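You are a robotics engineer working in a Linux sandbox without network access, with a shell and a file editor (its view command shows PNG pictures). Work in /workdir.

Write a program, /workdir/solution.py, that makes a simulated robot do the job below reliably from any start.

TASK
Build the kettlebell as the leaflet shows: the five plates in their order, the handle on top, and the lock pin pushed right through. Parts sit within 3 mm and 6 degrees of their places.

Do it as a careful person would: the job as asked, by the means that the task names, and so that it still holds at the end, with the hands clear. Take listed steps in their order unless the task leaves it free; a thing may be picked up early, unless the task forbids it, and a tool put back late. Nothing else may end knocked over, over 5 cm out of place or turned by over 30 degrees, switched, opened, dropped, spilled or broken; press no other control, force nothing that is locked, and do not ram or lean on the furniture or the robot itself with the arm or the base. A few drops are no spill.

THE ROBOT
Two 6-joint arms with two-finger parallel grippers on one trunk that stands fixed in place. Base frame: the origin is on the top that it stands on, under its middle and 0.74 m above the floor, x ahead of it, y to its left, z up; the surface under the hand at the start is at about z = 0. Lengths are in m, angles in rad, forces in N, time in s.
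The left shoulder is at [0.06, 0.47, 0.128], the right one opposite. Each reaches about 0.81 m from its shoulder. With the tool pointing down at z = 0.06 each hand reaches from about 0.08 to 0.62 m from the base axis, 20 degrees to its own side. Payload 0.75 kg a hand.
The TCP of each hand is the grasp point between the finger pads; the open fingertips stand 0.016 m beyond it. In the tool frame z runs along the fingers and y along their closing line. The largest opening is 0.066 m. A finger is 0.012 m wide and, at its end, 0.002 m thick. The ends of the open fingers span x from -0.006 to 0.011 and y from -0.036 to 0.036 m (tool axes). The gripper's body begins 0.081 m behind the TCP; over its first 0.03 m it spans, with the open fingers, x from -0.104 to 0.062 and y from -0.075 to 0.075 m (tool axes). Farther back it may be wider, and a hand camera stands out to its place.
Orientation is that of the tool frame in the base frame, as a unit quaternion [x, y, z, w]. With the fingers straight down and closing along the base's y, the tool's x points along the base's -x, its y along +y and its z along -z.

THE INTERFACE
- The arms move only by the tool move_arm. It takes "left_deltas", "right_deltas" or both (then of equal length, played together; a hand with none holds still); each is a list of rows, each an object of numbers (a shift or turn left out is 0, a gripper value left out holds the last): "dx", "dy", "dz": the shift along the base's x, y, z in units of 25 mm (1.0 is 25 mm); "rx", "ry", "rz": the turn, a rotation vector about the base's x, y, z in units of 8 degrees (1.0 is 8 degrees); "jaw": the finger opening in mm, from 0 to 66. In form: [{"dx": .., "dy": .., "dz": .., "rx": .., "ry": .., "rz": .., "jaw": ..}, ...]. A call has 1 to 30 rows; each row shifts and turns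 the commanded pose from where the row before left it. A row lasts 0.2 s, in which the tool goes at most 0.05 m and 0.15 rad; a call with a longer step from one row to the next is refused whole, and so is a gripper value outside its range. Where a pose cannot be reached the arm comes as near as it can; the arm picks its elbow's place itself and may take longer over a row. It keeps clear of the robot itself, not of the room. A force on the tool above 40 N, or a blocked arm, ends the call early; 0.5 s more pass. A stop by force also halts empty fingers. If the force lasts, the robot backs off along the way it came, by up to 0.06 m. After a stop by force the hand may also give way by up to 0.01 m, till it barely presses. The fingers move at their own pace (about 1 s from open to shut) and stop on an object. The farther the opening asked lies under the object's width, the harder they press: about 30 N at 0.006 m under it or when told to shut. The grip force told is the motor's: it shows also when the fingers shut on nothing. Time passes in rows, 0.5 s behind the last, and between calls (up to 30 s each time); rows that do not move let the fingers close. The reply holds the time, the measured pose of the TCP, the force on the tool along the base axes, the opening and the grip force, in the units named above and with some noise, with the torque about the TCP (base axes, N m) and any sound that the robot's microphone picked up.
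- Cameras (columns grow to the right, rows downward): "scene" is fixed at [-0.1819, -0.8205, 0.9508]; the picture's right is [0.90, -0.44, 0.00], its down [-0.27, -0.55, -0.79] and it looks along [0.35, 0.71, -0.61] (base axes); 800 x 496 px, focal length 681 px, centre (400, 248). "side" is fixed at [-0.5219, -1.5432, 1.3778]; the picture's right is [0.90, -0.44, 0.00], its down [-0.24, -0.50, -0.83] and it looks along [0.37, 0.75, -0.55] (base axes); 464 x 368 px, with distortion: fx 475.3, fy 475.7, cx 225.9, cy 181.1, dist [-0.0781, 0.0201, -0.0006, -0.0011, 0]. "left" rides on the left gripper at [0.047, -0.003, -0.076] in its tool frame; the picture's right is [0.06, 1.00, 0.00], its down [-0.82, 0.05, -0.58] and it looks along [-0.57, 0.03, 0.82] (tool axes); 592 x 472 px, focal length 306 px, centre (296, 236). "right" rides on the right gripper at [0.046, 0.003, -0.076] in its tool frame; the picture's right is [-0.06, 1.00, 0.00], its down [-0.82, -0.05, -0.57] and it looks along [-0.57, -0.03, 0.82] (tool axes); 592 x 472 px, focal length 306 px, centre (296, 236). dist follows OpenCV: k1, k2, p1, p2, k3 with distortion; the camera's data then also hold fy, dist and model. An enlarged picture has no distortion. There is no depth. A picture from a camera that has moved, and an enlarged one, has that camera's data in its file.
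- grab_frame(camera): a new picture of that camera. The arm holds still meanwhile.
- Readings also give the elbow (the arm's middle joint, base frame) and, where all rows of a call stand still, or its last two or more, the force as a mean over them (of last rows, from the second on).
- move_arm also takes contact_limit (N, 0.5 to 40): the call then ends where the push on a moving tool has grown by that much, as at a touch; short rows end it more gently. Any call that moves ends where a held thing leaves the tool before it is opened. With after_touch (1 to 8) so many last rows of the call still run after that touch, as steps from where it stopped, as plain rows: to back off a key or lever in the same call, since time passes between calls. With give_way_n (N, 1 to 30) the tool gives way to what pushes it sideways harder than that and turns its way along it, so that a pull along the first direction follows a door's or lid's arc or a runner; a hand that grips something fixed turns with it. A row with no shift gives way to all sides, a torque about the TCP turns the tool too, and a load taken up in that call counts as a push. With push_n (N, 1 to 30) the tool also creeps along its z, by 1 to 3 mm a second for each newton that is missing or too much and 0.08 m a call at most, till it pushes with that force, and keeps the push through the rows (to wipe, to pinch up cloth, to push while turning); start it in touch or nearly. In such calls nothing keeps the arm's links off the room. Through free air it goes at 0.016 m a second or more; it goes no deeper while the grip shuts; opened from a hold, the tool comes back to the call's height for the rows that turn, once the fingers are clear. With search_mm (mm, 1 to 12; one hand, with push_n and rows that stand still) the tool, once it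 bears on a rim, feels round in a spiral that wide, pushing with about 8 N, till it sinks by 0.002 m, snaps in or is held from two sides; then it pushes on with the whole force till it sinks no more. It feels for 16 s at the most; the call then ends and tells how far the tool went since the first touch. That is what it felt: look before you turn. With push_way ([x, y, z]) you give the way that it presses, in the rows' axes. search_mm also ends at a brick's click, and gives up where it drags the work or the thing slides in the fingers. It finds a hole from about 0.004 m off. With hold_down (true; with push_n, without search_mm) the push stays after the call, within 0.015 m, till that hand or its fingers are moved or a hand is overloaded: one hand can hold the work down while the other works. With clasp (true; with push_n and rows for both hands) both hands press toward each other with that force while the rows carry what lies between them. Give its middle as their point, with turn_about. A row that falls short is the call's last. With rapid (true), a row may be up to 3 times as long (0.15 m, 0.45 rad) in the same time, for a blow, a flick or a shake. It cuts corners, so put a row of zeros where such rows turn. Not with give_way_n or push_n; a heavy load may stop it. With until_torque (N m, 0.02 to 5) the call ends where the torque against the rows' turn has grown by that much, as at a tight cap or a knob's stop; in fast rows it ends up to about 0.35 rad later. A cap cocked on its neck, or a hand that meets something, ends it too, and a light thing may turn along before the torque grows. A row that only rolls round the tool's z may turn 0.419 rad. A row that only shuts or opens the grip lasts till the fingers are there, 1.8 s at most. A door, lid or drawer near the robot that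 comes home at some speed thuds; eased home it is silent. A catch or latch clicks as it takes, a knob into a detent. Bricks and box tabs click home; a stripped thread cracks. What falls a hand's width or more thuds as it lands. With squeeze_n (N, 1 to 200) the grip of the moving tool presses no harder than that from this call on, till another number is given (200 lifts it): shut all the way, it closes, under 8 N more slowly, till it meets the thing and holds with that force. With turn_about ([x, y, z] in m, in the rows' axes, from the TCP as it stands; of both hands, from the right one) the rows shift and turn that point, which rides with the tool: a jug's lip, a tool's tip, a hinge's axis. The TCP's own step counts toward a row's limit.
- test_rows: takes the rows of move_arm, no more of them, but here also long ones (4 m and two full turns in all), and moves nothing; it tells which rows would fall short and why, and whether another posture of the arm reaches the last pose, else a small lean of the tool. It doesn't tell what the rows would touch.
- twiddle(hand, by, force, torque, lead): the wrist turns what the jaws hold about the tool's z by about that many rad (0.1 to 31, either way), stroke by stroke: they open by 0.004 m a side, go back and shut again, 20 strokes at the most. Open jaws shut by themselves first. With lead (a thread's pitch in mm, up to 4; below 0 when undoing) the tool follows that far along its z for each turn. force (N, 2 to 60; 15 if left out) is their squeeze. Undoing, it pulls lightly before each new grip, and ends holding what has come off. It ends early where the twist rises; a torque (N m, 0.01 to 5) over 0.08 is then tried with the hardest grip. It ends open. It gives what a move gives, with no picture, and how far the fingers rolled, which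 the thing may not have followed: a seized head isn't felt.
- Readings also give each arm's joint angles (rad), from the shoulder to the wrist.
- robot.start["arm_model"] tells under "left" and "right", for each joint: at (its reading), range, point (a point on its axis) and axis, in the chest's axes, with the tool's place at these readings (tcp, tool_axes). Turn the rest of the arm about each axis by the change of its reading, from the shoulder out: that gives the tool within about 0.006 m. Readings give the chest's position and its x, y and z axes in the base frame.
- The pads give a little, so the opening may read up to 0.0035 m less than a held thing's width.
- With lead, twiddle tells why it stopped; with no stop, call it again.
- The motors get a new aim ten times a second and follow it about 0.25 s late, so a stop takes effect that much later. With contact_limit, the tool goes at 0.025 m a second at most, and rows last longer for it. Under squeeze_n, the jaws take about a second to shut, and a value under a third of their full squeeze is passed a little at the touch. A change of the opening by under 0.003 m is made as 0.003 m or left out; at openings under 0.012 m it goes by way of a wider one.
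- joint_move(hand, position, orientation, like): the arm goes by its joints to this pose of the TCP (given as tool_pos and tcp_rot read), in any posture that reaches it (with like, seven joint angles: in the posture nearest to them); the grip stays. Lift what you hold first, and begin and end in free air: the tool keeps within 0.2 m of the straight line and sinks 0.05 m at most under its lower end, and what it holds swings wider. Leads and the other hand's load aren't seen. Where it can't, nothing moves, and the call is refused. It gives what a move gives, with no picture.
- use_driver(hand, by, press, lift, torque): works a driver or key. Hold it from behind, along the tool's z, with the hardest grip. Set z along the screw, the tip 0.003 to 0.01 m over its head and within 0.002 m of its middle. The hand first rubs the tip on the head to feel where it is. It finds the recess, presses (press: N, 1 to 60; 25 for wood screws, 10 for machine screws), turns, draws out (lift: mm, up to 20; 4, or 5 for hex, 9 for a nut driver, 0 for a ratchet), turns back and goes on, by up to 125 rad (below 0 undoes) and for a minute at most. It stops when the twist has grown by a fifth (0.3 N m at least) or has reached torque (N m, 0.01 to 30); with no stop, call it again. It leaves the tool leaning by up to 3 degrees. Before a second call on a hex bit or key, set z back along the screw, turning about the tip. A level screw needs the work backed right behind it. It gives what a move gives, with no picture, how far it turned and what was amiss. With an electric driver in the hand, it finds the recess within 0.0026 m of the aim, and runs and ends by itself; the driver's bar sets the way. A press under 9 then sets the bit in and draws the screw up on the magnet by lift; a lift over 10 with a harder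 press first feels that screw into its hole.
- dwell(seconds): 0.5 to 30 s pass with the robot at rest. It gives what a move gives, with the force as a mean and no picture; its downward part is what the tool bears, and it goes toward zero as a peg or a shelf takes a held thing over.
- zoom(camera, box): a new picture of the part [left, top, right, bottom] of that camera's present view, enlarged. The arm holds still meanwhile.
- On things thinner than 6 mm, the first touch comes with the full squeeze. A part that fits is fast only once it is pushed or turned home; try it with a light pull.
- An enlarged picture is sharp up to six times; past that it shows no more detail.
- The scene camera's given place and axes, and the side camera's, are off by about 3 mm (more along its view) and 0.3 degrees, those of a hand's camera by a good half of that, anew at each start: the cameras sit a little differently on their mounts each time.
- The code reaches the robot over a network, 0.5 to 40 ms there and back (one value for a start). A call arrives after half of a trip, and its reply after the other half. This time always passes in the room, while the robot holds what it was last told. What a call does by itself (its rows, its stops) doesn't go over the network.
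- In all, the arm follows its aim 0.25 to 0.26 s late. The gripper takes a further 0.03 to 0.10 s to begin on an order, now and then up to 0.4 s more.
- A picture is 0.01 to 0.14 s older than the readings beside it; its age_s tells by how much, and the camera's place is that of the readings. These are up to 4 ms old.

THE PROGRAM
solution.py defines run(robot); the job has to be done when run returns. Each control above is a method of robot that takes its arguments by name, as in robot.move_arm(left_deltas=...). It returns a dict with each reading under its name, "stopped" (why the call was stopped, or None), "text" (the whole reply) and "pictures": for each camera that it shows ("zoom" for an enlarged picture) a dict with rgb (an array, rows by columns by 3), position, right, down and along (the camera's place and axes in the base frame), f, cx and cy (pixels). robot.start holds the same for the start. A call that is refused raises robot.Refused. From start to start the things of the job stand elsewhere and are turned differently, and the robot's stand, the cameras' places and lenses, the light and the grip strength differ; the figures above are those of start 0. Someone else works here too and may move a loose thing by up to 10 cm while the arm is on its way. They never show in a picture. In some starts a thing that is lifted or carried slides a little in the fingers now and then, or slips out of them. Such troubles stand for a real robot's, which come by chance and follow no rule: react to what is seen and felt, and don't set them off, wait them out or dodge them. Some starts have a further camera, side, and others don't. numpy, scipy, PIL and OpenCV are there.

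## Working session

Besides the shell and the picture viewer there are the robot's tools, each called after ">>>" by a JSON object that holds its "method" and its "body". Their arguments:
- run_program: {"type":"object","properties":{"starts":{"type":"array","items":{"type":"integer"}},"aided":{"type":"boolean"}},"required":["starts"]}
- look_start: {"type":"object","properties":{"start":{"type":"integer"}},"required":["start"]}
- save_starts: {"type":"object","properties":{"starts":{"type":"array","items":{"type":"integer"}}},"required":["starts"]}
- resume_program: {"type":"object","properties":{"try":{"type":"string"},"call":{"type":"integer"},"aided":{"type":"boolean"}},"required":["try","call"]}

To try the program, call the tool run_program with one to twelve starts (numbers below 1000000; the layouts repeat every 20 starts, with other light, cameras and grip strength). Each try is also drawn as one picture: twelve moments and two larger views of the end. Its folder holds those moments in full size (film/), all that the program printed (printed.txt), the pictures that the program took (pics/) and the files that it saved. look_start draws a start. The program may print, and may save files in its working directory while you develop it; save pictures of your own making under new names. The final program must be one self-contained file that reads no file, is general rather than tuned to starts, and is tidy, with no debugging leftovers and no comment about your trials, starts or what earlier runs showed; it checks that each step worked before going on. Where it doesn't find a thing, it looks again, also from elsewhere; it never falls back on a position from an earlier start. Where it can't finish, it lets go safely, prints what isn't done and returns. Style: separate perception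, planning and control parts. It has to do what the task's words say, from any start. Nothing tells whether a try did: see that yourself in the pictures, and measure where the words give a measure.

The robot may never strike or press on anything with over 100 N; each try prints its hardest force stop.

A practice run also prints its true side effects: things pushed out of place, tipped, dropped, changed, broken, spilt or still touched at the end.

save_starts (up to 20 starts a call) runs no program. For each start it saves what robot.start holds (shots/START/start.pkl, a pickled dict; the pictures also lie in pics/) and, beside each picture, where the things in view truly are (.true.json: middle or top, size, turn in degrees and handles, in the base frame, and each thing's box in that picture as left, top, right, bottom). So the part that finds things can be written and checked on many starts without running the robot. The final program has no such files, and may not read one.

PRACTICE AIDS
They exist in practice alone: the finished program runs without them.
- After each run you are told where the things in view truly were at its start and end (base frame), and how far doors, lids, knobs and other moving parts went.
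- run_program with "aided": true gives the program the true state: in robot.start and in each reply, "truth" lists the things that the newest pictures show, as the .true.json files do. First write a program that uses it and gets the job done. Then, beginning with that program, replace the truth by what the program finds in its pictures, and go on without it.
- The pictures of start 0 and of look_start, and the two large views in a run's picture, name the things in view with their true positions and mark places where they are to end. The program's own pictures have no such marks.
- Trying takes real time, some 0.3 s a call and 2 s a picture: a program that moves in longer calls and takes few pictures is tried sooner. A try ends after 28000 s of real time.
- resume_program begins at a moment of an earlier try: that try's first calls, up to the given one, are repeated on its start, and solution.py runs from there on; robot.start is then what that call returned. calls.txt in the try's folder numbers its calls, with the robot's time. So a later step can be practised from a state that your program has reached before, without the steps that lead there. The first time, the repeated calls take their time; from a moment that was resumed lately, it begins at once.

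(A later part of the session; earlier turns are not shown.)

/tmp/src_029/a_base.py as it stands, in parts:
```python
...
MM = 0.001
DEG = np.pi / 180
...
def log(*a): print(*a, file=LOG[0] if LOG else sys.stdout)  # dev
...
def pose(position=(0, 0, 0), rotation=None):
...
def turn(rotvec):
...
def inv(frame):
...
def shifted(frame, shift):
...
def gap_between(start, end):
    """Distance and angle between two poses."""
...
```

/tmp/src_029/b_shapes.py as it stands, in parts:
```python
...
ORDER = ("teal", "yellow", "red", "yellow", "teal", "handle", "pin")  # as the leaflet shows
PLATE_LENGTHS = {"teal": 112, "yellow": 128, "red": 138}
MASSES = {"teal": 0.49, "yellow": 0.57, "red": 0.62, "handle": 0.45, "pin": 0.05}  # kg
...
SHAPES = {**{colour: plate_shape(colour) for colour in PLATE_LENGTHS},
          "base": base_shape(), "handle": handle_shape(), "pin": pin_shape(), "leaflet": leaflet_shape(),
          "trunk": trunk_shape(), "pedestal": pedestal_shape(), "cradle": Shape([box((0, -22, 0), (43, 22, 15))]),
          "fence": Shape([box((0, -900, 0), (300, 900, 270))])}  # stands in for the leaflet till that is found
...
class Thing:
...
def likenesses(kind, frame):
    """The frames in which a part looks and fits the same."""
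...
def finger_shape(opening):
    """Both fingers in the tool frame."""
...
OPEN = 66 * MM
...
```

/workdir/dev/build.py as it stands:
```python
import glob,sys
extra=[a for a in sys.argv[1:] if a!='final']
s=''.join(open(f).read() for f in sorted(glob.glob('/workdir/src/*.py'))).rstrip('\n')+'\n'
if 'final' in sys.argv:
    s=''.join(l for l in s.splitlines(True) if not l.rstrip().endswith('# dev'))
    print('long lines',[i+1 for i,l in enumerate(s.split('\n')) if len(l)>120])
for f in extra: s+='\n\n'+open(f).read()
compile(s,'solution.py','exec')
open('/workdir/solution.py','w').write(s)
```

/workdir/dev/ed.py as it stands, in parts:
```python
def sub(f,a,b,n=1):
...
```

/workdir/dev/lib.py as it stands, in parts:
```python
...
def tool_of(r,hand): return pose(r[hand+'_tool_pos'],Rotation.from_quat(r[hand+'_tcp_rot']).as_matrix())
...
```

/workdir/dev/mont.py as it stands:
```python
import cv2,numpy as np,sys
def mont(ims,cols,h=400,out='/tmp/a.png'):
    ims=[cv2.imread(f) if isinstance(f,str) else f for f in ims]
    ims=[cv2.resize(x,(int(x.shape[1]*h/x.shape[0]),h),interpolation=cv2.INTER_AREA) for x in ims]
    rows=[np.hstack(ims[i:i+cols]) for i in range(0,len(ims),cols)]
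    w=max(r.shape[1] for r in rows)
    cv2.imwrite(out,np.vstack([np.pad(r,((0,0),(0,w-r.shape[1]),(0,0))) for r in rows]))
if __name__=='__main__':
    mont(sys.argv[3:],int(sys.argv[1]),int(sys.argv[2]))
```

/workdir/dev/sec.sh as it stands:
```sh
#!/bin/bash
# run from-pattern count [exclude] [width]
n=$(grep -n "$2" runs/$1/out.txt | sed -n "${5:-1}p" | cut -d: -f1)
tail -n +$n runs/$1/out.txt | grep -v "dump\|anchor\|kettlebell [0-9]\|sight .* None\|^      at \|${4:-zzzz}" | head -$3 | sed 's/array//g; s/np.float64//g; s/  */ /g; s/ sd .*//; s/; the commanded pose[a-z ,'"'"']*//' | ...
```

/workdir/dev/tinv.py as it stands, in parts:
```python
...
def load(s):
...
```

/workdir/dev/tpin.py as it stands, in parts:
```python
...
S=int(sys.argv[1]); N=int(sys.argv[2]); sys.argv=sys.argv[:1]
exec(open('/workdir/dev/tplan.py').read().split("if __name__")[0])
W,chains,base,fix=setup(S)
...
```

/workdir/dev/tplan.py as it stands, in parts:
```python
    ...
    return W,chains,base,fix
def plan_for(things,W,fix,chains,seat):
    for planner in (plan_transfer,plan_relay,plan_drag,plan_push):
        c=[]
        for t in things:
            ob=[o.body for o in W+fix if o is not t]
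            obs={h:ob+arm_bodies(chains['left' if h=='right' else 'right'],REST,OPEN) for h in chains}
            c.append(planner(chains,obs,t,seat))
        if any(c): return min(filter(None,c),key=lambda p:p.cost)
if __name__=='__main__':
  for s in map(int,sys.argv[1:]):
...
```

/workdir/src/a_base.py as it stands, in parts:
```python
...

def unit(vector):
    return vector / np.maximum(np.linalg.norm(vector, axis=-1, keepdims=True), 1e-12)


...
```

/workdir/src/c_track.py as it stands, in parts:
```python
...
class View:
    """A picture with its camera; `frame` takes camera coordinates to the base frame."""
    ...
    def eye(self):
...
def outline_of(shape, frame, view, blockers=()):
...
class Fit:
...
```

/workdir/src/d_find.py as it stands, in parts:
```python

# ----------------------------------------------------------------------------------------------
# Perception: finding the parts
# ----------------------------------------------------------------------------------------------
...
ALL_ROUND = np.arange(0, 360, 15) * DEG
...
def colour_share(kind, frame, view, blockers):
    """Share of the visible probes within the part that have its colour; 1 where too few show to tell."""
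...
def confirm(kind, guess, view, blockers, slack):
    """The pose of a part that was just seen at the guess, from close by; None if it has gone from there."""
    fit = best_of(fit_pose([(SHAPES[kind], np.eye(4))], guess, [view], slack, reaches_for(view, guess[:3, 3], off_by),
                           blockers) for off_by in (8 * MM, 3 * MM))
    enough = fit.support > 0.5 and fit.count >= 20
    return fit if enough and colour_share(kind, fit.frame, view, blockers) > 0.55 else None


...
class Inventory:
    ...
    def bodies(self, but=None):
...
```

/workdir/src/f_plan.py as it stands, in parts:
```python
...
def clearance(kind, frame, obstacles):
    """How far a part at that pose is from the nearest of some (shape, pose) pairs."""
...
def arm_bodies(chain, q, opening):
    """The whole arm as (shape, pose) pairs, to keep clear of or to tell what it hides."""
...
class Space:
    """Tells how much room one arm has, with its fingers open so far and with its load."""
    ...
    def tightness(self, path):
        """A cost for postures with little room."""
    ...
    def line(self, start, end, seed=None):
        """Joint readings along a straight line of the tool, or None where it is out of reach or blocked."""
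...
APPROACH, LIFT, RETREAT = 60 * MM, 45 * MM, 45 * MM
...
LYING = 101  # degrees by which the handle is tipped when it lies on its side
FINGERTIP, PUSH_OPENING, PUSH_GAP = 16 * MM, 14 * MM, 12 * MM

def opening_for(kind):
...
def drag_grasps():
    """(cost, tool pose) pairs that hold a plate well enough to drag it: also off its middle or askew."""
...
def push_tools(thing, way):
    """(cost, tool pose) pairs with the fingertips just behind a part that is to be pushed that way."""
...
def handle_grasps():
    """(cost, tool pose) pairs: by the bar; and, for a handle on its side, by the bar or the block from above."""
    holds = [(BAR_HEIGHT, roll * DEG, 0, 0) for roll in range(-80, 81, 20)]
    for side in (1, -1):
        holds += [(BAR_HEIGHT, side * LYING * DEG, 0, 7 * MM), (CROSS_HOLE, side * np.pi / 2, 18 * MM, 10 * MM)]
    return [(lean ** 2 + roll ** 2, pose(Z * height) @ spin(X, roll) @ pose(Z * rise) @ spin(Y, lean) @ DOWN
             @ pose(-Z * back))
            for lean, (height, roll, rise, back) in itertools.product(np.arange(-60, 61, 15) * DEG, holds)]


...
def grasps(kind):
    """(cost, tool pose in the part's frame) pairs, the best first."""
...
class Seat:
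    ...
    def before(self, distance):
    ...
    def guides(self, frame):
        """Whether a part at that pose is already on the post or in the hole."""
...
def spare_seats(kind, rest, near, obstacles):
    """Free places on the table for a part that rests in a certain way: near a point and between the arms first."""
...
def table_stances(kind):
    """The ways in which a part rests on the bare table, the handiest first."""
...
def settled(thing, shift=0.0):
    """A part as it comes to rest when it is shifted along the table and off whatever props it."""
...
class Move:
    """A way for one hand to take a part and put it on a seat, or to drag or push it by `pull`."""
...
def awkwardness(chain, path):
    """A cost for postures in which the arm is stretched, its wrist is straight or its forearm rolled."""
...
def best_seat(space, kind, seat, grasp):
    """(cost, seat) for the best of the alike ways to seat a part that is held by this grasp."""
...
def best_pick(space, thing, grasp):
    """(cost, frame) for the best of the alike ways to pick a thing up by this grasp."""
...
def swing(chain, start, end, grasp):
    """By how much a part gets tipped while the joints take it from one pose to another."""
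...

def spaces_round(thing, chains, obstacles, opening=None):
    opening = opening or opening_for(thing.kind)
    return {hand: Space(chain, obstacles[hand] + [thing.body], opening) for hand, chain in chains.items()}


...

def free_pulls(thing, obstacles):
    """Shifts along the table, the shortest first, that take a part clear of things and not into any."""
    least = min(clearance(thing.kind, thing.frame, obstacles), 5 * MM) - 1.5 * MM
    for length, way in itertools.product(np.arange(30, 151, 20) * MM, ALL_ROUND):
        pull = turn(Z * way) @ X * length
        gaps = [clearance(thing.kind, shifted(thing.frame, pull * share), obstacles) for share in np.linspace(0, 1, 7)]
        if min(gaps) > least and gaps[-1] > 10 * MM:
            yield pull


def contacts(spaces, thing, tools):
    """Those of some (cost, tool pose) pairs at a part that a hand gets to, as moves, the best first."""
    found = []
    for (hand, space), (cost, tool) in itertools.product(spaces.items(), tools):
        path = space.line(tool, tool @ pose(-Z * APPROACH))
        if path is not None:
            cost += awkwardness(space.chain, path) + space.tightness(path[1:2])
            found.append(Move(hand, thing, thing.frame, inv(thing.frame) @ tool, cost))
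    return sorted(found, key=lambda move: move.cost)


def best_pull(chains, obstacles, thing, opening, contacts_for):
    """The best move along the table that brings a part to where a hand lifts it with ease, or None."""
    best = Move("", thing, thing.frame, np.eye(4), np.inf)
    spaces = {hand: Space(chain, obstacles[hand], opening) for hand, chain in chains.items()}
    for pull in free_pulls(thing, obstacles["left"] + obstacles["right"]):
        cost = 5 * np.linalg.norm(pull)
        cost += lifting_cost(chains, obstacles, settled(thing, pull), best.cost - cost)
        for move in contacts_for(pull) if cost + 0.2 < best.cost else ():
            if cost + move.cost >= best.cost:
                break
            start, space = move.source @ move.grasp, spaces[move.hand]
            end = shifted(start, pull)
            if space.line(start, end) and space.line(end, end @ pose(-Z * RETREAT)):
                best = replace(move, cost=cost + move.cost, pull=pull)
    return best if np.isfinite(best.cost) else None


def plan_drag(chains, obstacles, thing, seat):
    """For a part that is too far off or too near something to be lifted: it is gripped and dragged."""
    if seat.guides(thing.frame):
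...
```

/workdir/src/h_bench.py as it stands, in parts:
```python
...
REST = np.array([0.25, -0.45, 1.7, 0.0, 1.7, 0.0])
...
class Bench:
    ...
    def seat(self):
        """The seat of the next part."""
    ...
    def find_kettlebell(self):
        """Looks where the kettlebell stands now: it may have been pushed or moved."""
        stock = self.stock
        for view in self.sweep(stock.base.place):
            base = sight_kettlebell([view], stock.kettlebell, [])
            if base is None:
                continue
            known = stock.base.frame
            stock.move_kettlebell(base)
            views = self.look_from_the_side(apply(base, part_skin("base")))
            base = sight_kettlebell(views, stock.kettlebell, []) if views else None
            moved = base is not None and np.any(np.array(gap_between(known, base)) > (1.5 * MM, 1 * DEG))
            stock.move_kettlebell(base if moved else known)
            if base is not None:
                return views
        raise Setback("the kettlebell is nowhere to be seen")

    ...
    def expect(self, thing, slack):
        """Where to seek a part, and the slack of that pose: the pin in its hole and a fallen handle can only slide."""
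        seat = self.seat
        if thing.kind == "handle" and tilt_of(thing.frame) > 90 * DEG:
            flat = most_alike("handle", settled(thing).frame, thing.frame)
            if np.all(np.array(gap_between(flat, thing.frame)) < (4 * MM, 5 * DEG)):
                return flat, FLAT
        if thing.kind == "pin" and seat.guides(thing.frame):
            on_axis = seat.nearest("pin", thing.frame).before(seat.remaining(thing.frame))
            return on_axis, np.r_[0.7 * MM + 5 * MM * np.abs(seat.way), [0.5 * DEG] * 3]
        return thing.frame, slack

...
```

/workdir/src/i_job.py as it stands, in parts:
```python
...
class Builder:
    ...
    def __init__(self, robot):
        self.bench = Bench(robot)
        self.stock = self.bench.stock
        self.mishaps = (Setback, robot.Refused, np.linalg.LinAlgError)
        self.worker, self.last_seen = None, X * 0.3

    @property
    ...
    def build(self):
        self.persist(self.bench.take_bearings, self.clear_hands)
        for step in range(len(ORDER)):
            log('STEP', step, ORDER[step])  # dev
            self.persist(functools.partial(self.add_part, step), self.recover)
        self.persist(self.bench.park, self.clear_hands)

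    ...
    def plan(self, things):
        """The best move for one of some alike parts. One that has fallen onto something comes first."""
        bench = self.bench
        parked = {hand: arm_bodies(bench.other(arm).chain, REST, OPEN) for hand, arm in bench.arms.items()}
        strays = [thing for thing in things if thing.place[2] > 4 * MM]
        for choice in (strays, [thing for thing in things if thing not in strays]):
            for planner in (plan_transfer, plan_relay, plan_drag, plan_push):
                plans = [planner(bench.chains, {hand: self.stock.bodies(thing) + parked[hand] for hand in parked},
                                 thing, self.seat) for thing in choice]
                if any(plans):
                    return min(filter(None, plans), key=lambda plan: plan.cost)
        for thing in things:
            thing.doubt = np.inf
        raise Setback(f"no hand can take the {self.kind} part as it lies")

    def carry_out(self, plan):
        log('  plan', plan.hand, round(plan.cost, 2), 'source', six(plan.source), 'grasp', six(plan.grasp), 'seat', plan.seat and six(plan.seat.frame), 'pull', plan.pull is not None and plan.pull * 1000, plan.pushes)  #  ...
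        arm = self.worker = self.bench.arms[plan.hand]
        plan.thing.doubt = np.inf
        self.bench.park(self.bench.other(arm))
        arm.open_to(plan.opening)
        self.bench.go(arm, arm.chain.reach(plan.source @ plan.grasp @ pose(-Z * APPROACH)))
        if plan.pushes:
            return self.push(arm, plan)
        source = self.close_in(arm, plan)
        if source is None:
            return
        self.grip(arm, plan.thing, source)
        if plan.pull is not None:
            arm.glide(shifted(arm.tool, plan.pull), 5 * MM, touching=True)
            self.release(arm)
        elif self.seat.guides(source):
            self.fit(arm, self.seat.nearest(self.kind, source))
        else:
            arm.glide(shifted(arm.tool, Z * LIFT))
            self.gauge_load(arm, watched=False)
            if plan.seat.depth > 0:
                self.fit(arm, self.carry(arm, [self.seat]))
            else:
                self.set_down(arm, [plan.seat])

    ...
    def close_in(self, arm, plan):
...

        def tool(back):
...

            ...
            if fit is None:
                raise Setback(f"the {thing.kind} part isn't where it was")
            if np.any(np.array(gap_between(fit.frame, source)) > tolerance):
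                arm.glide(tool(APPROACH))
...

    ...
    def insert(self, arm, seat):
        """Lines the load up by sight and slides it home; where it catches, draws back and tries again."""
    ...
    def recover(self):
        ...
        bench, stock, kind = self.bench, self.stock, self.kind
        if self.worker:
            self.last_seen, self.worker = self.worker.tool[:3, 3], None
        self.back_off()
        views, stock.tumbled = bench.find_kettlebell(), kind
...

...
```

```bash
cd /workdir; export OMP_NUM_THREADS=1; dev/sec.sh 030_start211 "STEP 5" 14 "  down"; python3 dev/thover.py runs/030_start211 | head -4; python3 - <<'EOF'
import sys; sys.path.insert(0,'/workdir/dev')
from mont import mont
mont([f'/tmp/v{i}.png' for i in range(3)],3,400)
EOF
```

```text
STEP 5 handle
 inspect handle [ 543.2 -131.2 0.1 0.1 0.2 134.4] [(([ 539.3, -130.3, 0.1, 0. , -0.1, 134.4]), (4.0))]
 plan right 3.1 source [ 539.3 -130.3 0.1 0.1 0. -45.6] grasp [ 0. 0. 105. 12.1 118.6 20.9] seat [350.2 128.8 87. 0. 0. 89.9] pull False False
 hover (([ 0.6, -1.3, -1.6, -0.3, 0.1, -0.2]), 1.0, 76)
 hover None
SETBACK: the handle part isn't where it was.
 recover [350.2 128.8 0. 0. 0. 89.9] [(([ 539.3, -130.3, 0.1, 0. , -0.1, 134.4]), (inf))]
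 inspect handle [ 539.3 -130.3 0.1 0. -0.1 134.4] [(([ 539.4, -129.9, 0.1, 0.1, -0.2, 134.5]), (4.0))]
 plan right 3.07 source [ 539.4 -129.9 0.1 0.1 0.1 -45.5] grasp [ 0. 0. 105. 12.1 118.6 20.9] seat [350.2 128.8 87. 0. 0. 89.9] pull False False
 hover (([ 0.4, -1.4, -1.8, -0.3, 0. , -0.2]), 1.0, 82)
 hover None
SETBACK: the handle part isn't where it was.
 recover [350.2 128.8 0. 0. 0. 89.9] [(([ 539.4, -129.9, 0.1, 0.1, -0.2, 134.5]), (inf))]
 inspect handle [ 539.4 -129.9 0.1 0.1 -0.2 134.5] [(([ 539.7, -130.4, 0.1, -0. , -0.2, 134.6]), (4.0))]
0 030_start211/hover_102.pkl handle 1.00 16/16 col 1.00 [-0. -3.  1. -1. -0. -1.]
1 030_start211/hover_117.pkl handle 1.00 15/15 col 1.00 [-0. -2.  0. -1. -0. -0.]
2 030_start211/hover_132.pkl handle 1.00 14/14 col 1.00 [-1. -1.  1. -1.  0. -1.]
3 030_start211/hover_147.pkl handle 1.00 18/18 col 1.00 [-1.  0.  0. -0.  0.  0.]
```

View /tmp/a.png

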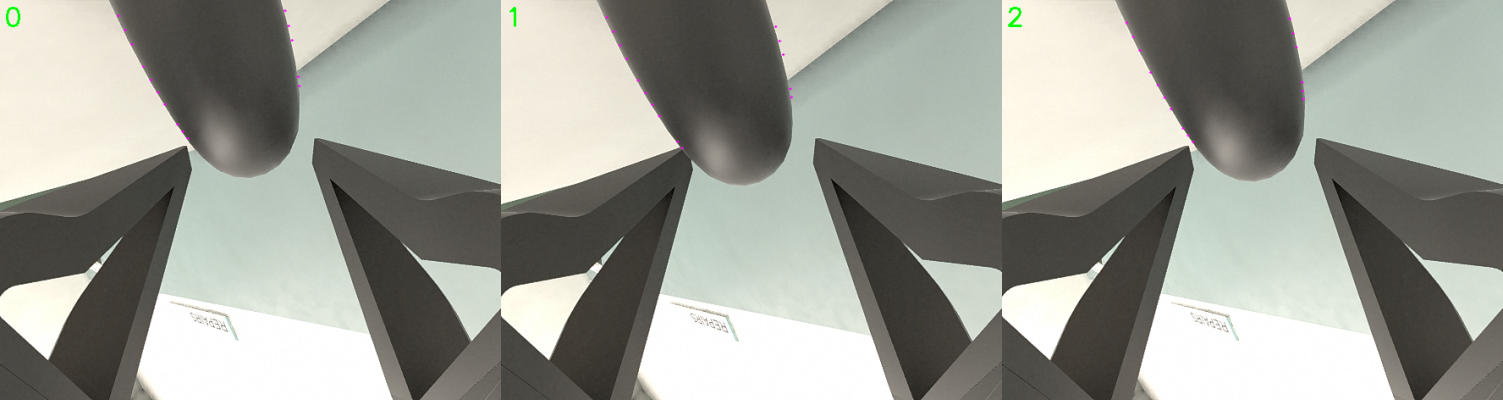

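```bash
cd /workdir; export OMP_NUM_THREADS=1; rm -rf /tmp/src_030; cp -r src /tmp/src_030; cat > /tmp/e4.py <<'EOF'
import sys; sys.path.insert(0,'/workdir/dev')
from ed import sub
s=open('/workdir/src/f_plan.py').read()
a=s.index('def spaces_round('); b=s.index('# ----------------------------------------------------------------------------------------------\n# Planning: where to look from')
s=s[:a]+'''def free_pulls(thing, obstacles):
    """Shifts along the table, the shortest first, that take a part clear of things and not into any."""
    least = min(clearance(thing.kind, thing.frame, obstacles), 5 * MM) - 1.5 * MM
    for length, way in itertools.product(np.arange(30, 151, 20) * MM, ALL_ROUND):
        pull = turn(Z * way) @ X * length
        gaps = [clearance(thing.kind, shifted(thing.frame, pull * share), obstacles) for share in np.linspace(0, 1, 7)]
        if min(gaps) > least and gaps[-1] > 10 * MM:
            yield pull


def cheapest(moves):
    return min((move for move in moves if move and np.isfinite(move.cost)), key=lambda move: move.cost, default=None)


class Planner:
    """Plans the next move of one part. obstacles: for each hand. failures: moves of it that went wrong."""

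    def __init__(self, chains, obstacles, thing, seat, failures):
        self.chains, self.obstacles, self.thing, self.seat, self.failures = chains, obstacles, thing, seat, failures
        self.around = obstacles["left"] + obstacles["right"]
        self.opening = opening_for(thing.kind)

    def spaces(self, opening, *things):
        return {hand: Space(chain, self.obstacles[hand] + [thing.body for thing in things], opening)
                for hand, chain in self.chains.items()}

    def distrust(self, hand, grasp):
        """A cost for a grasp that went wrong before."""
        return FAILURE_COST * sum(move.hand == hand and is_near(move.grasp, grasp, 8 * MM, 5 * DEG)
                                  for move in self.failures)

    def carrying(self, thing, seat, choice):
        """The best way to bring a thing to a seat by one of some (cost, grasp) pairs, or None."""
        best, at_seat = Move("", thing, thing.frame, np.eye(4), np.inf), self.spaces(self.opening)
        for (cost, grasp), (hand, at_source) in itertools.product(choice, self.spaces(self.opening, thing).items()):
            if cost >= best.cost:
                break
            picking, source = best_pick(at_source, thing, grasp)
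            cost += picking + self.distrust(hand, grasp)
            if cost >= best.cost:
                continue
            placing, target = best_seat(at_seat[hand], thing.kind, seat, grasp)
            if cost + placing < best.cost:
                cost += placing + 2 * MASSES[thing.kind] * swing(self.chains[hand], source, target.entrance, grasp) ** 2
                best = cheapest([best, Move(hand, thing, source, grasp, cost, target)])
        return cheapest([best])

    def lifting_cost(self, thing, most):
        """The cost of the easiest way to pick a thing up, counted up to `most`."""
        for (cost, grasp), space in itertools.product(grasps(thing.kind), self.spaces(self.opening, thing).values()):
            if cost >= most:
                break
            most = min(most, cost + best_pick(space, thing, grasp)[0])
        return most

    def transfer(self):
        """To the seat in one grasp."""
        return self.carrying(self.thing, self.seat, grasps(self.thing.kind))

    def relay(self):
        """To a free place from which another grasp or the other hand gets the part to its seat."""
        thing, kind, relays = self.thing, self.thing.kind, []
        spaces = self.spaces(self.opening, thing).values()
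        choice = [(cost, grasp) for cost, grasp in grasps(kind)
                  if any(np.isfinite(best_pick(space, thing, grasp)[0]) for space in spaces)]
        for rest in table_stances(kind) if choice else ():
            for spare in itertools.islice(spare_seats(kind, rest, thing.place, self.around), 0, 150, 3):
                first = self.carrying(thing, spare, choice)
                onward = first and self.carrying(Thing(kind, spare.frame), self.seat, grasps(kind))
                if onward:
                    relays.append(replace(first, cost=first.cost + onward.cost))
                if len(relays) == 6:
                    break
            if relays:
                break
        return cheapest(relays)

    def contacts(self, opening, tools):
        """Those of some (cost, tool pose) pairs at the part that a hand gets to, as moves, the best first."""
        thing, found = self.thing, []
        for (hand, space), (cost, tool) in itertools.product(self.spaces(opening, thing).items(), tools):
            path, grasp = space.line(tool, tool @ pose(-Z * APPROACH)), inv(thing.frame) @ tool
            if path is not None:
                cost += awkwardness(space.chain, path) + space.tightness(path[1:2]) + self.distrust(hand, grasp)
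                found.append(Move(hand, thing, thing.frame, grasp, cost))
        return sorted(found, key=lambda move: move.cost)

    def best_pull(self, opening, contacts_for):
        """The best move along the table that brings the part to where a hand lifts it with ease, or None."""
        thing, spaces = self.thing, self.spaces(opening)
        best = Move("", thing, thing.frame, np.eye(4), np.inf)
        for pull in () if self.seat.guides(thing.frame) else free_pulls(thing, self.around):
            cost = 5 * np.linalg.norm(pull)
            cost += self.lifting_cost(settled(thing, pull), best.cost - cost)
            for move in contacts_for(pull) if cost + 0.2 < best.cost else ():
                if cost + move.cost >= best.cost:
                    break
                start, space = move.source @ move.grasp, spaces[move.hand]
                end = shifted(start, pull)
                if space.line(start, end) and space.line(end, end @ pose(-Z * RETREAT)):
                    best = replace(move, cost=cost + move.cost, pull=pull)
        return cheapest([best])

    def drag(self):
        """For a part that is too far off or too near something to be lifted: it is gripped and dragged."""
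        kind = self.thing.kind
        choice = itertools.product(drag_grasps() if kind in PLATE_LENGTHS else grasps(kind),
                                   likenesses(kind, self.thing.frame))
        holds = self.contacts(self.opening, [(cost, frame @ grasp) for (cost, grasp), frame in choice])
        return self.best_pull(self.opening, lambda pull: holds) if holds else None

    def push(self):
        """For a part that the fingers don't fit round: it is pushed with their tips."""
        move = self.best_pull(PUSH_OPENING,
                              lambda pull: self.contacts(PUSH_OPENING, push_tools(self.thing, unit(pull))))
        return move and replace(move, pushes=True)


def best_move(planners):
    """The best move for one of some alike parts, or None: a lift where one will do, else along the table."""
    move = cheapest(map(Planner.transfer, planners))
    if move is None or move.cost > EASY_COST:
        move = cheapest([move, *map(Planner.relay, planners)])
    return move or cheapest(map(Planner.drag, planners)) or cheapest(map(Planner.push, planners))


'''+s[b:]
open('/workdir/src/f_plan.py','w').write(s)
sub('f_plan.py','FINGERTIP, PUSH_OPENING','EASY_COST, FAILURE_COST = 2.5, 0.3\nFINGERTIP, PUSH_OPENING')
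sub('a_base.py','def unit(vector):','''def is_near(frame, other, distance, angle):
    return bool(np.all(np.array(gap_between(frame, other)) < (distance, angle)))


def unit(vector):''')
sub('h_bench.py','np.all(np.array(gap_between(flat, thing.frame)) < (4 * MM, 5 * DEG))','is_near(flat, thing.frame, 4 * MM, 5 * DEG)')
sub('h_bench.py','np.any(np.array(gap_between(known, base)) > (1.5 * MM, 1 * DEG))','not is_near(known, base, 1.5 * MM, 1 * DEG)')
sub('i_job.py','np.any(np.array(gap_between(fit.frame, source)) > tolerance)','not is_near(fit.frame, source, *tolerance)')
sub('i_job.py','''            for planner in (plan_transfer, plan_relay, plan_drag, plan_push):
                plans = [planner(bench.chains, {hand: self.stock.bodies(thing) + parked[hand] for hand in parked},
                                 thing, self.seat) for thing in choice]
                if any(plans):
                    return min(filter(None, plans), key=lambda plan: plan.cost)
''','''            move = best_move([Planner(bench.chains, {hand: self.stock.bodies(thing) + parked[hand] for hand in parked},
                                      thing, self.seat, self.failures) for thing in choice])
            if move:
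                return move
''')
sub('i_job.py','''        self.worker, self.last_seen = None, X * 0.3
''','''        self.move, self.failures, self.last_seen = None, [], X * 0.3
''')
sub('i_job.py','''            log('STEP', step, ORDER[step])  # dev
''','''            log('STEP', step, ORDER[step])  # dev
            self.move, self.failures = None, []
''')
sub('i_job.py','''        arm = self.worker = self.bench.arms[plan.hand]
''','''        arm, self.move = self.bench.arms[plan.hand], plan
''')
sub('i_job.py','''        if self.worker:
            self.last_seen, self.worker = self.worker.tool[:3, 3], None
''','''        if self.move:
            self.failures.append(self.move)
            self.last_seen, self.move = bench.arms[self.move.hand].tool[:3, 3], None
''')
sub('d_find.py','''    enough = fit.support > 0.5 and fit.count >= 20
    return fit if enough and colour_share(kind, fit.frame, view, blockers) > 0.55 else None
''','''    if fit.total < 30:
        fit = Fit(guess, 1, 1)  # too little of its outline is in view to tell more than its colour does
    return fit if fit.support > 0.5 and colour_share(kind, fit.frame, view, blockers) > 0.55 else None
''')
EOF
python3 /tmp/e4.py; python3 - <<'EOF'
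s=open('/workdir/dev/tplan.py').read()
a=s.index('def plan_for'); b=s.index("if __name__")
s=s[:a]+'''def plan_for(things,W,fix,chains,seat):
    return best_move([Planner(chains,{h:[o.body for o in W+fix if o is not t]+arm_bodies(chains['left' if h=='right' else 'right'],REST,OPEN) for h in chains},t,seat,[]) for t in things])
'''+s[b:]
open('/workdir/dev/tplan.py','w').write(s)
EOF
cat > /tmp/vis.py <<'EOF'
exec(open('/workdir/dev/lib.py').read())
st=pickle.load(open('shots/0/start.pkl','rb')); v=View(st['pictures']['right']); T=tool_of(st,'right')
v.blockers=[(finger_shape(.025),T)]
R={}
for c,g in handle_grasps():
    pass
G=handle_grasps(); n=len(G)//9
for i in range(9):
    print(-60+15*i,[len(outline_of(SHAPES['handle'],T@inv(g),v).points) for c,g in G[i*n:(i+1)*n]])
EOF
python3 /tmp/vis.py
```

```text
-60 [14, 11, 12, 14, 11, 13, 12, 12, 15, 16, 72, 15, 71]
-45 [62, 71, 93, 94, 71, 80, 99, 53, 47, 59, 155, 75, 154]
-30 [117, 98, 102, 82, 53, 65, 77, 101, 104, 94, 148, 102, 158]
-15 [96, 89, 119, 56, 65, 62, 61, 91, 110, 114, 149, 113, 150]
0 [104, 95, 105, 72, 61, 82, 124, 112, 108, 129, 146, 125, 163]
15 [109, 126, 121, 72, 62, 63, 117, 137, 116, 138, 157, 133, 170]
30 [129, 147, 118, 64, 55, 62, 111, 142, 126, 155, 158, 157, 207]
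45 [134, 144, 106, 55, 40, 52, 100, 139, 134, 143, 217, 141, 213]
60 [154, 133, 71, 40, 45, 41, 68, 128, 150, 184, 217, 150, 218]
```

```bash
cd /workdir; export OMP_NUM_THREADS=1; python3 - <<'EOF'
import sys; sys.path.insert(0,'/workdir/dev')
from ed import sub
sub('f_plan.py','itertools.product(np.arange(-60, 61, 15) * DEG, holds)','itertools.product(np.arange(-45, 61, 15) * DEG, holds)')
EOF
(timeout 570 python3 dev/tplan.py $(seq 0 2 19) > /tmp/new.txt 2>&1 &  timeout 570 python3 dev/tplan.py $(seq 1 2 19) > /tmp/new2.txt 2>&1; wait); cat /tmp/new.txt /tmp/new2.txt | sed -E 's/ t[0-9]+//g; s/grasp \[[^]]*\]//; s/\[[^]]*\]//g; s/ +/ /g; s/ S[0-9] / /g' | sort -n
```

```text
0 | te l 0.38 | ye l 0.35 | re l 0.34 | ye RELAY r 0.73 11s | ye l 0.35 | te l 0.35 | ha r 1.56 | pi r 0.48 S15 18s
1 | te r 0.43 | ye r 0.45 | re l 0.71 | ye l 0.62 | te l 0.56 | ha r 0.46 | pi r 0.60 8s
2 | te r 0.39 | ye r 0.38 | re l 0.48 | ye l 0.53 S15 | te l 0.47 | ha r 0.36 | pi r 0.60 5s
3 | te l 0.40 | ye l 0.40 | re l 0.41 | ye r 0.67 | te r 0.69 S22 | ha r 0.78 S12 | pi r 0.52 S10 8s
4 | te l 0.41 | ye l 0.35 | re l 0.34 | ye DRAG l 1.16 e53 18s | ye l 0.52 | te l 0.41 | ha r 1.57 S17 | pi r 0.48 S15 24s
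5 | te l 0.38 | ye l 0.34 | re l 0.42 | ye r 0.98 S17 | te l 0.35 | ha r 0.76 | pi r 0.48 S10 7s
6 | te l 0.38 | ye l 0.36 | re l 0.36 | ye r 0.48 | te r 0.47 | ha r 0.56 | pi r 0.50 S10 5s
7 | te l 0.40 | ye l 0.34 | re l 0.35 | ye r 0.59 | te r 0.52 | ha r 0.58 | pi r 1.06 5s
8 | te l 0.39 | ye l 0.35 | re l 0.34 | ye r 0.71 | te l 0.62 | ha r 0.69 | pi r 0.59 6s
9 | te l 0.39 | ye l 0.35 | re l 0.34 | ye l 1.05 | te l 0.35 | ha r 1.53 | pi r 0.48 S15 5s
10 | te l 0.39 | ye l 0.36 | re l 0.36 | ye r 0.52 | te r 0.47 | ha r 0.55 | pi r 0.50 S10 5s
11 | te l 0.38 | ye l 0.34 | re l 0.34 | ye RELAY r 0.72 14s | ye l 0.35 | te l 0.35 | ha RELAY r 0.87 11s | ha l 0.38 | pi r 0.48 S15 32s
12 | te l 0.38 | ye l 0.35 | re l 0.34 | ye l 0.84 | te l 0.35 | ha l 1.12 | pi r 0.48 S15 5s
13 | te l 0.39 | ye l 0.34 | re l 0.58 | ye l 0.39 | te r 0.73 | ha r 0.69 | pi r 0.59 5s
14 | te l 0.39 | ye l 0.35 | re l 0.36 | ye RELAY r 0.94 13s | ye l 0.34 | te RELAY r 0.71 10s | te l 0.35 | ha l 0.49 | pi r 0.48 S15 27s
15 | te r 0.44 | ye r 0.44 | re DRAG r 1.60 e54 18s | re l 1.03 S13 | ye l 0.72 | te l 0.61 S16 | ha r 0.46 | pi r 0.60 24s
16 | te l 0.38 | ye l 0.35 | re l 0.50 | ye l 0.74 | te l 0.35 | ha r 1.02 S14 | pi r 0.48 S10 6s
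17 | te l 0.40 | ye l 0.36 | re l 0.36 | ye r 0.49 | te r 0.48 | ha l 0.51 | pi r 0.50 S10 5s
18 | te l 0.39 | ye l 0.35 | re l 0.34 | ye r 0.95 | te r 0.77 S15 | ha r 0.74 | pi r 0.48 S10 5s
19 | te l 0.41 | ye l 0.38 | re l 0.41 | ye r 0.69 | te l 0.41 | ha r 0.68 | pi r 0.52 S10 5s
```

```bash
cd /workdir; python3 dev/build.py dev/dump.py; rm -rf /tmp/src_031; cp -r src /tmp/src_031; rm -rf runs/02[0-5]*
```

```text
(no output)
```

>>> {"method": "run_program", "body": {"starts": [211,301,302,305,306,308,309,311,317,319,304,315]}}

```text
start 211: the program ran to its end; ended at 1199 s after 506 calls; force stops 0; side effects: none; picture: runs/031_start211/film.png
truly, at the start (base frame, m): teal weight plate middle [0.133, 0.2, 0.007], turned -82.0 degrees; yellow weight plate middle [0.337, -0.064, 0.007], turned -104.0 degrees; red weight plate middle [0.481, 0.24, 0.007], turned 85.0 degrees; yellow weight plate middle [0.362, 0.28, 0.007], turned -113.0 degrees; teal weight plate middle [0.137, -0.01, 0.007], turned 150.0 degrees; kettlebell handle middle [0.537, -0.129, 0.06], turned 135.0 degrees; lock pin middle [0.332, -0.2, 0.021], turned -90.0 degrees; kettlebell base middle [0.346, 0.13, 0.058], turned -90.0 degrees; leaflet middle [0.662, 0.293, 0.133], turned -89.0 degrees
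truly, at the end (base frame, m): teal weight plate middle [0.346, 0.129, 0.081], turned -90.0 degrees; yellow weight plate middle [0.346, 0.13, 0.068], turned -90.0 degrees; red weight plate middle [0.347, 0.129, 0.055], turned -90.0 degrees; yellow weight plate middle [0.347, 0.129, 0.042], turned 90.0 degrees; teal weight plate middle [0.346, 0.13, 0.029], turned 90.0 degrees; kettlebell handle middle [0.346, 0.13, 0.147], turned -93.0 degrees; lock pin middle [0.335, 0.131, 0.101], turned -93.0 degrees; kettlebell base middle [0.346, 0.13, 0.058], turned -90.0 degrees; leaflet middle [0.662, 0.293, 0.133], turned -89.0 degrees
Setback: the yellow part isn't where it was.
Setback: the yellow part slipped out of the right hand.
Setback: the yellow part slipped out of the left hand.
The kettlebell is built.

start 301: the program ran to its end; ended at 797 s after 399 calls; force stops 0; side effects: none; picture: runs/031_start301/film.png
truly, at the start (base frame, m): teal weight plate middle [0.213, 0.098, 0.007], turned -65.0 degrees; yellow weight plate middle [0.348, -0.2, 0.007], turned 94.0 degrees; red weight plate middle [0.515, 0.216, 0.007], turned 89.0 degrees; yellow weight plate middle [0.374, 0.191, 0.007], turned -69.0 degrees; teal weight plate middle [0.198, -0.103, 0.007], turned 179.0 degrees; kettlebell handle middle [0.478, -0.337, 0.06], turned 92.0 degrees; lock pin middle [0.332, -0.35, 0.021], turned -90.0 degrees; kettlebell base middle [0.346, -0.02, 0.058], turned -90.0 degrees; leaflet middle [0.68, 0.057, 0.133], turned -94.0 degrees
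truly, at the end (base frame, m): teal weight plate middle [0.346, -0.021, 0.081], turned -90.0 degrees; yellow weight plate middle [0.347, -0.02, 0.042], turned -90.0 degrees; red weight plate middle [0.346, -0.021, 0.055], turned 90.0 degrees; yellow weight plate middle [0.346, -0.021, 0.068], turned -90.0 degrees; teal weight plate middle [0.347, -0.02, 0.029], turned 90.0 degrees; kettlebell handle middle [0.346, -0.02, 0.147], turned 89.0 degrees; lock pin middle [0.335, -0.02, 0.101], turned -92.0 degrees
The kettlebell is built.

start 302: the program ran to its end; ended at 774 s after 377 calls; force stops 0; side effects: none; picture: runs/031_start302/film.png
truly, at the start (base frame, m): teal weight plate middle [0.047, 0.135, 0.007], turned 100.0 degrees; yellow weight plate middle [0.303, -0.211, 0.007], turned -75.0 degrees; red weight plate middle [0.399, 0.073, 0.007], turned 100.0 degrees; yellow weight plate middle [0.303, 0.221, 0.007], turned -86.0 degrees; teal weight plate middle [0.177, -0.099, 0.007], turned 57.0 degrees; kettlebell handle middle [0.459, -0.111, 0.06], turned 59.0 degrees; lock pin middle [0.282, -0.35, 0.021], turned -90.0 degrees; kettlebell base middle [0.296, -0.02, 0.058], turned -90.0 degrees; leaflet middle [0.645, 0.04, 0.133], turned -90.0 degrees
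truly, at the end (base frame, m): teal weight plate middle [0.296, -0.021, 0.081], turned 90.0 degrees; yellow weight plate middle [0.297, -0.02, 0.042], turned 90.0 degrees; red weight plate middle [0.296, -0.021, 0.055], turned 90.0 degrees; yellow weight plate middle [0.296, -0.02, 0.068], turned -90.0 degrees; teal weight plate middle [0.296, -0.02, 0.029], turned 90.0 degrees; kettlebell handle middle [0.296, -0.021, 0.147], turned 90.0 degrees; lock pin middle [0.285, -0.02, 0.101], turned -90.0 degrees
The kettlebell is built.

start 305: the program ran to its end; ended at 853 s after 402 calls; force stops 0; side effects: none; picture: runs/031_start305/film.png
truly, at the start (base frame, m): teal weight plate middle [0.226, 0.264, 0.007], turned 117.0 degrees; yellow weight plate middle [0.264, -0.17, 0.007], turned 21.0 degrees; red weight plate middle [0.389, 0.098, 0.007], turned 82.0 degrees; yellow weight plate middle [0.376, 0.272, 0.007], turned -78.0 degrees; teal weight plate middle [0.116, 0.055, 0.007], turned -116.0 degrees; kettlebell handle middle [0.502, -0.188, 0.06], turned -13.0 degrees; lock pin middle [0.282, -0.25, 0.021], turned -90.0 degrees; kettlebell base middle [0.296, 0.08, 0.058], turned -90.0 degrees; leaflet middle [0.6, 0.199, 0.133], turned -90.0 degrees
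truly, at the end (base frame, m): teal weight plate middle [0.296, 0.08, 0.081], turned 90.0 degrees; yellow weight plate middle [0.296, 0.079, 0.068], turned -90.0 degrees; red weight plate middle [0.296, 0.08, 0.055], turned 90.0 degrees; yellow weight plate middle [0.296, 0.08, 0.042], turned -90.0 degrees; teal weight plate middle [0.296, 0.079, 0.029], turned -90.0 degrees; kettlebell handle middle [0.296, 0.08, 0.147], turned 89.0 degrees; lock pin middle [0.285, 0.08, 0.101], turned -90.0 degrees; leaflet middle [0.6, 0.199, 0.133], turned -90.0 degrees; kettlebell base middle [0.296, 0.08, 0.058], turned -90.0 degrees
Setback: the yellow part slipped out of the right hand.
The kettlebell is built.

start 306: the program ran to its end; ended at 776 s after 361 calls; force stops 0; side effects: none; picture: runs/031_start306/film.png
truly, at the start (base frame, m): teal weight plate middle [0.145, 0.083, 0.007], turned -13.0 degrees; yellow weight plate middle [0.3, -0.118, 0.007], turned -125.0 degrees; red weight plate middle [0.466, 0.195, 0.007], turned 87.0 degrees; yellow weight plate middle [0.329, 0.255, 0.007], turned 49.0 degrees; teal weight plate middle [0.117, -0.118, 0.007], turned 51.0 degrees; kettlebell handle middle [0.424, -0.128, 0.06], turned 94.0 degrees; lock pin middle [0.282, -0.3, 0.021], turned -90.0 degrees; kettlebell base middle [0.296, 0.03, 0.058], turned -90.0 degrees; leaflet middle [0.643, 0.119, 0.133], turned -87.0 degrees
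truly, at the end (base frame, m): teal weight plate middle [0.296, 0.03, 0.029], turned 90.0 degrees; yellow weight plate middle [0.296, 0.03, 0.068], turned -90.0 degrees; red weight plate middle [0.296, 0.029, 0.055], turned 90.0 degrees; yellow weight plate middle [0.296, 0.029, 0.042], turned 90.0 degrees; teal weight plate middle [0.296, 0.03, 0.081], turned -90.0 degrees; kettlebell handle middle [0.296, 0.03, 0.147], turned 89.0 degrees; lock pin middle [0.285, 0.03, 0.101], turned -90.0 degrees
The kettlebell is built.

start 308: the program ran to its end; ended at 794 s after 372 calls; force stops 0; side effects: none; picture: runs/031_start308/film.png
truly, at the start (base frame, m): teal weight plate middle [0.133, 0.197, 0.007], turned 25.0 degrees; yellow weight plate middle [0.26, -0.093, 0.007], turned -112.0 degrees; red weight plate middle [0.358, 0.207, 0.007], turned 165.0 degrees; yellow weight plate middle [0.28, 0.341, 0.007], turned 109.0 degrees; teal weight plate middle [0.13, -0.116, 0.007], turned 74.0 degrees; kettlebell handle middle [0.415, -0.127, 0.06], turned 171.0 degrees; lock pin middle [0.232, -0.25, 0.021], turned -90.0 degrees; kettlebell base middle [0.246, 0.08, 0.058], turned -90.0 degrees; leaflet middle [0.562, 0.187, 0.133], turned -89.0 degrees
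truly, at the end (base frame, m): teal weight plate middle [0.246, 0.08, 0.029], turned -90.0 degrees; yellow weight plate middle [0.247, 0.08, 0.068], turned -90.0 degrees; red weight plate middle [0.247, 0.079, 0.055], turned 90.0 degrees; yellow weight plate middle [0.246, 0.079, 0.042], turned 90.0 degrees; teal weight plate middle [0.246, 0.079, 0.081], turned 90.0 degrees; kettlebell handle middle [0.247, 0.081, 0.147], turned -90.0 degrees; lock pin middle [0.235, 0.08, 0.101], turned -90.0 degrees; leaflet middle [0.562, 0.187, 0.133], turned -89.0 degrees; kettlebell base middle [0.246, 0.08, 0.058], turned -90.0 degrees
The kettlebell is built.

start 309: the program ran to its end; ended at 942 s after 417 calls; force stops 0; side effects: none; picture: runs/031_start309/film.png
truly, at the start (base frame, m): teal weight plate middle [0.095, 0.227, 0.007], turned 102.0 degrees; yellow weight plate middle [0.325, -0.065, 0.007], turned -96.0 degrees; red weight plate middle [0.468, 0.298, 0.007], turned -9.0 degrees; yellow weight plate middle [0.307, 0.368, 0.007], turned -98.0 degrees; teal weight plate middle [0.141, -0.041, 0.007], turned 146.0 degrees; kettlebell handle middle [0.487, -0.126, 0.06], turned 87.0 degrees; lock pin middle [0.332, -0.2, 0.021], turned -90.0 degrees; kettlebell base middle [0.346, 0.13, 0.058], turned -90.0 degrees; leaflet middle [0.663, 0.261, 0.133], turned -88.0 degrees
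truly, at the end (base frame, m): teal weight plate middle [0.346, 0.13, 0.081], turned 90.0 degrees; yellow weight plate middle [0.346, 0.13, 0.068], turned -90.0 degrees; red weight plate middle [0.346, 0.13, 0.055], turned -90.0 degrees; yellow weight plate middle [0.346, 0.13, 0.042], turned -91.0 degrees; teal weight plate middle [0.346, 0.13, 0.029], turned 90.0 degrees; kettlebell handle middle [0.346, 0.129, 0.147], turned 87.0 degrees; lock pin middle [0.335, 0.131, 0.101], turned -91.0 degrees; kettlebell base middle [0.346, 0.13, 0.058], turned -90.0 degrees
Setback: the red part isn't where it was.
Setback: the pin part doesn't sit right.
The kettlebell is built.

start 311: the program ran to its end; ended at 957 s after 509 calls; force stops 0; side effects: none; picture: runs/031_start311/film.png
truly, at the start (base frame, m): teal weight plate middle [0.133, 0.201, 0.007], turned -82.0 degrees; yellow weight plate middle [0.337, -0.064, 0.007], turned -104.0 degrees; red weight plate middle [0.481, 0.24, 0.007], turned 85.0 degrees; yellow weight plate middle [0.362, 0.28, 0.007], turned -113.0 degrees; teal weight plate middle [0.137, -0.01, 0.007], turned 150.0 degrees; kettlebell handle middle [0.537, -0.128, 0.06], turned 135.0 degrees; lock pin middle [0.332, -0.2, 0.021], turned -90.0 degrees; kettlebell base middle [0.346, 0.13, 0.058], turned -90.0 degrees; leaflet middle [0.662, 0.293, 0.133], turned -89.0 degrees
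truly, at the end (base frame, m): teal weight plate middle [0.346, 0.129, 0.081], turned -90.0 degrees; yellow weight plate middle [0.346, 0.13, 0.068], turned -90.0 degrees; red weight plate middle [0.347, 0.129, 0.055], turned -90.0 degrees; yellow weight plate middle [0.346, 0.13, 0.042], turned -90.0 degrees; teal weight plate middle [0.346, 0.13, 0.029], turned 90.0 degrees; kettlebell handle middle [0.346, 0.131, 0.147], turned -91.0 degrees; lock pin middle [0.335, 0.131, 0.101], turned -91.0 degrees; kettlebell base middle [0.346, 0.13, 0.058], turned -90.0 degrees
The kettlebell is built.

start 317: the program ran to its end; ended at 866 s after 420 calls; force stops 0; side effects: none; picture: runs/031_start317/film.png
truly, at the start (base frame, m): teal weight plate middle [0.075, 0.178, 0.007], turned 75.0 degrees; yellow weight plate middle [0.25, -0.156, 0.007], turned -103.0 degrees; red weight plate middle [0.42, 0.198, 0.007], turned -142.0 degrees; yellow weight plate middle [0.264, 0.272, 0.007], turned 81.0 degrees; teal weight plate middle [0.133, -0.122, 0.007], turned -99.0 degrees; kettlebell handle middle [0.411, -0.015, 0.06], turned 91.0 degrees; lock pin middle [0.282, -0.3, 0.021], turned -90.0 degrees; kettlebell base middle [0.296, 0.03, 0.058], turned -90.0 degrees; leaflet middle [0.621, -0.015, 0.133], turned -88.0 degrees
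truly, at the end (base frame, m): teal weight plate middle [0.297, 0.029, 0.029], turned 90.0 degrees; yellow weight plate middle [0.296, 0.03, 0.068], turned -90.0 degrees; red weight plate middle [0.296, 0.03, 0.055], turned -90.0 degrees; yellow weight plate middle [0.296, 0.03, 0.042], turned 90.0 degrees; teal weight plate middle [0.296, 0.03, 0.081], turned -91.0 degrees; kettlebell handle middle [0.296, 0.03, 0.147], turned 90.0 degrees; lock pin middle [0.285, 0.03, 0.101], turned -90.0 degrees
Setback: the yellow part isn't where it was.
The kettlebell is built.

start 319: the program ran to its end; ended at 895 s after 395 calls; force stops 0; side effects: none; picture: runs/031_start319/film.png
truly, at the start (base frame, m): teal weight plate middle [0.139, 0.268, 0.007], turned -87.0 degrees; yellow weight plate middle [0.291, -0.154, 0.007], turned -100.0 degrees; red weight plate middle [0.483, 0.286, 0.007], turned 56.0 degrees; yellow weight plate middle [0.324, 0.237, 0.007], turned 40.0 degrees; teal weight plate middle [0.114, -0.079, 0.007], turned -80.0 degrees; kettlebell handle middle [0.501, -0.077, 0.06], turned 91.0 degrees; lock pin middle [0.332, -0.3, 0.021], turned -90.0 degrees; kettlebell base middle [0.346, 0.03, 0.058], turned -90.0 degrees; leaflet middle [0.688, 0.036, 0.133], turned -94.0 degrees
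truly, at the end (base frame, m): teal weight plate middle [0.347, 0.03, 0.029], turned -90.0 degrees; yellow weight plate middle [0.347, 0.03, 0.068], turned -90.0 degrees; red weight plate middle [0.346, 0.03, 0.055], turned 89.0 degrees; yellow weight plate middle [0.346, 0.03, 0.042], turned 90.0 degrees; teal weight plate middle [0.346, 0.03, 0.081], turned -90.0 degrees; kettlebell handle middle [0.346, 0.03, 0.147], turned 88.0 degrees; lock pin middle [0.335, 0.03, 0.101], turned -91.0 degrees
Setback: the yellow part slipped out of the right hand.
The kettlebell is built.

start 304: the program ran to its end; ended at 1036 s after 472 calls; force stops 0; side effects: none; picture: runs/031_start304/film.png
truly, at the start (base frame, m): teal weight plate middle [0.203, 0.376, 0.007], turned 179.0 degrees; yellow weight plate middle [0.457, 0.007, 0.007], turned -29.0 degrees; red weight plate middle [0.463, 0.363, 0.007], turned -111.0 degrees; yellow weight plate middle [0.325, 0.346, 0.007], turned -101.0 degrees; teal weight plate middle [0.211, -0.062, 0.007], turned -112.0 degrees; kettlebell handle middle [0.438, -0.121, 0.06], turned 178.0 degrees; lock pin middle [0.332, -0.2, 0.021], turned -90.0 degrees; kettlebell base middle [0.346, 0.13, 0.058], turned -90.0 degrees
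truly, at the end (base frame, m): teal weight plate middle [0.346, 0.13, 0.029], turned 90.0 degrees; yellow weight plate middle [0.346, 0.13, 0.068], turned -90.0 degrees; red weight plate middle [0.346, 0.13, 0.055], turned 90.0 degrees; yellow weight plate middle [0.346, 0.13, 0.042], turned -90.0 degrees; teal weight plate middle [0.346, 0.13, 0.081], turned -91.0 degrees; kettlebell handle middle [0.346, 0.131, 0.147], turned -93.0 degrees; lock pin middle [0.335, 0.131, 0.101], turned -93.0 degrees; kettlebell base middle [0.346, 0.13, 0.058], turned -90.0 degrees
Setback: the teal part isn't where it was.
Setback: the handle part can't be lined up as it is held.
The kettlebell is built.

start 315: the program ran to its end; ended at 865 s after 419 calls; force stops 0; side effects: none; picture: runs/031_start315/film.png
truly, at the start (base frame, m): teal weight plate middle [0.198, 0.129, 0.007], turned -106.0 degrees; yellow weight plate middle [0.347, -0.211, 0.007], turned -64.0 degrees; red weight plate middle [0.486, 0.043, 0.007], turned -145.0 degrees; yellow weight plate middle [0.333, 0.144, 0.007], turned -111.0 degrees; teal weight plate middle [0.22, -0.256, 0.007], turned -68.0 degrees; kettlebell handle middle [0.481, -0.182, 0.06], turned -105.0 degrees; lock pin middle [0.332, -0.35, 0.021], turned -90.0 degrees; kettlebell base middle [0.346, -0.02, 0.058], turned -90.0 degrees; leaflet middle [0.696, 0.104, 0.133], turned -91.0 degrees
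truly, at the end (base frame, m): teal weight plate middle [0.346, -0.02, 0.081], turned 90.0 degrees; yellow weight plate middle [0.347, -0.02, 0.042], turned 90.0 degrees; red weight plate middle [0.346, -0.021, 0.055], turned 90.0 degrees; yellow weight plate middle [0.347, -0.02, 0.068], turned 90.0 degrees; teal weight plate middle [0.346, -0.02, 0.029], turned 90.0 degrees; kettlebell handle middle [0.346, -0.019, 0.147], turned -92.0 degrees; lock pin middle [0.335, -0.02, 0.101], turned -91.0 degrees
The kettlebell is built.
```

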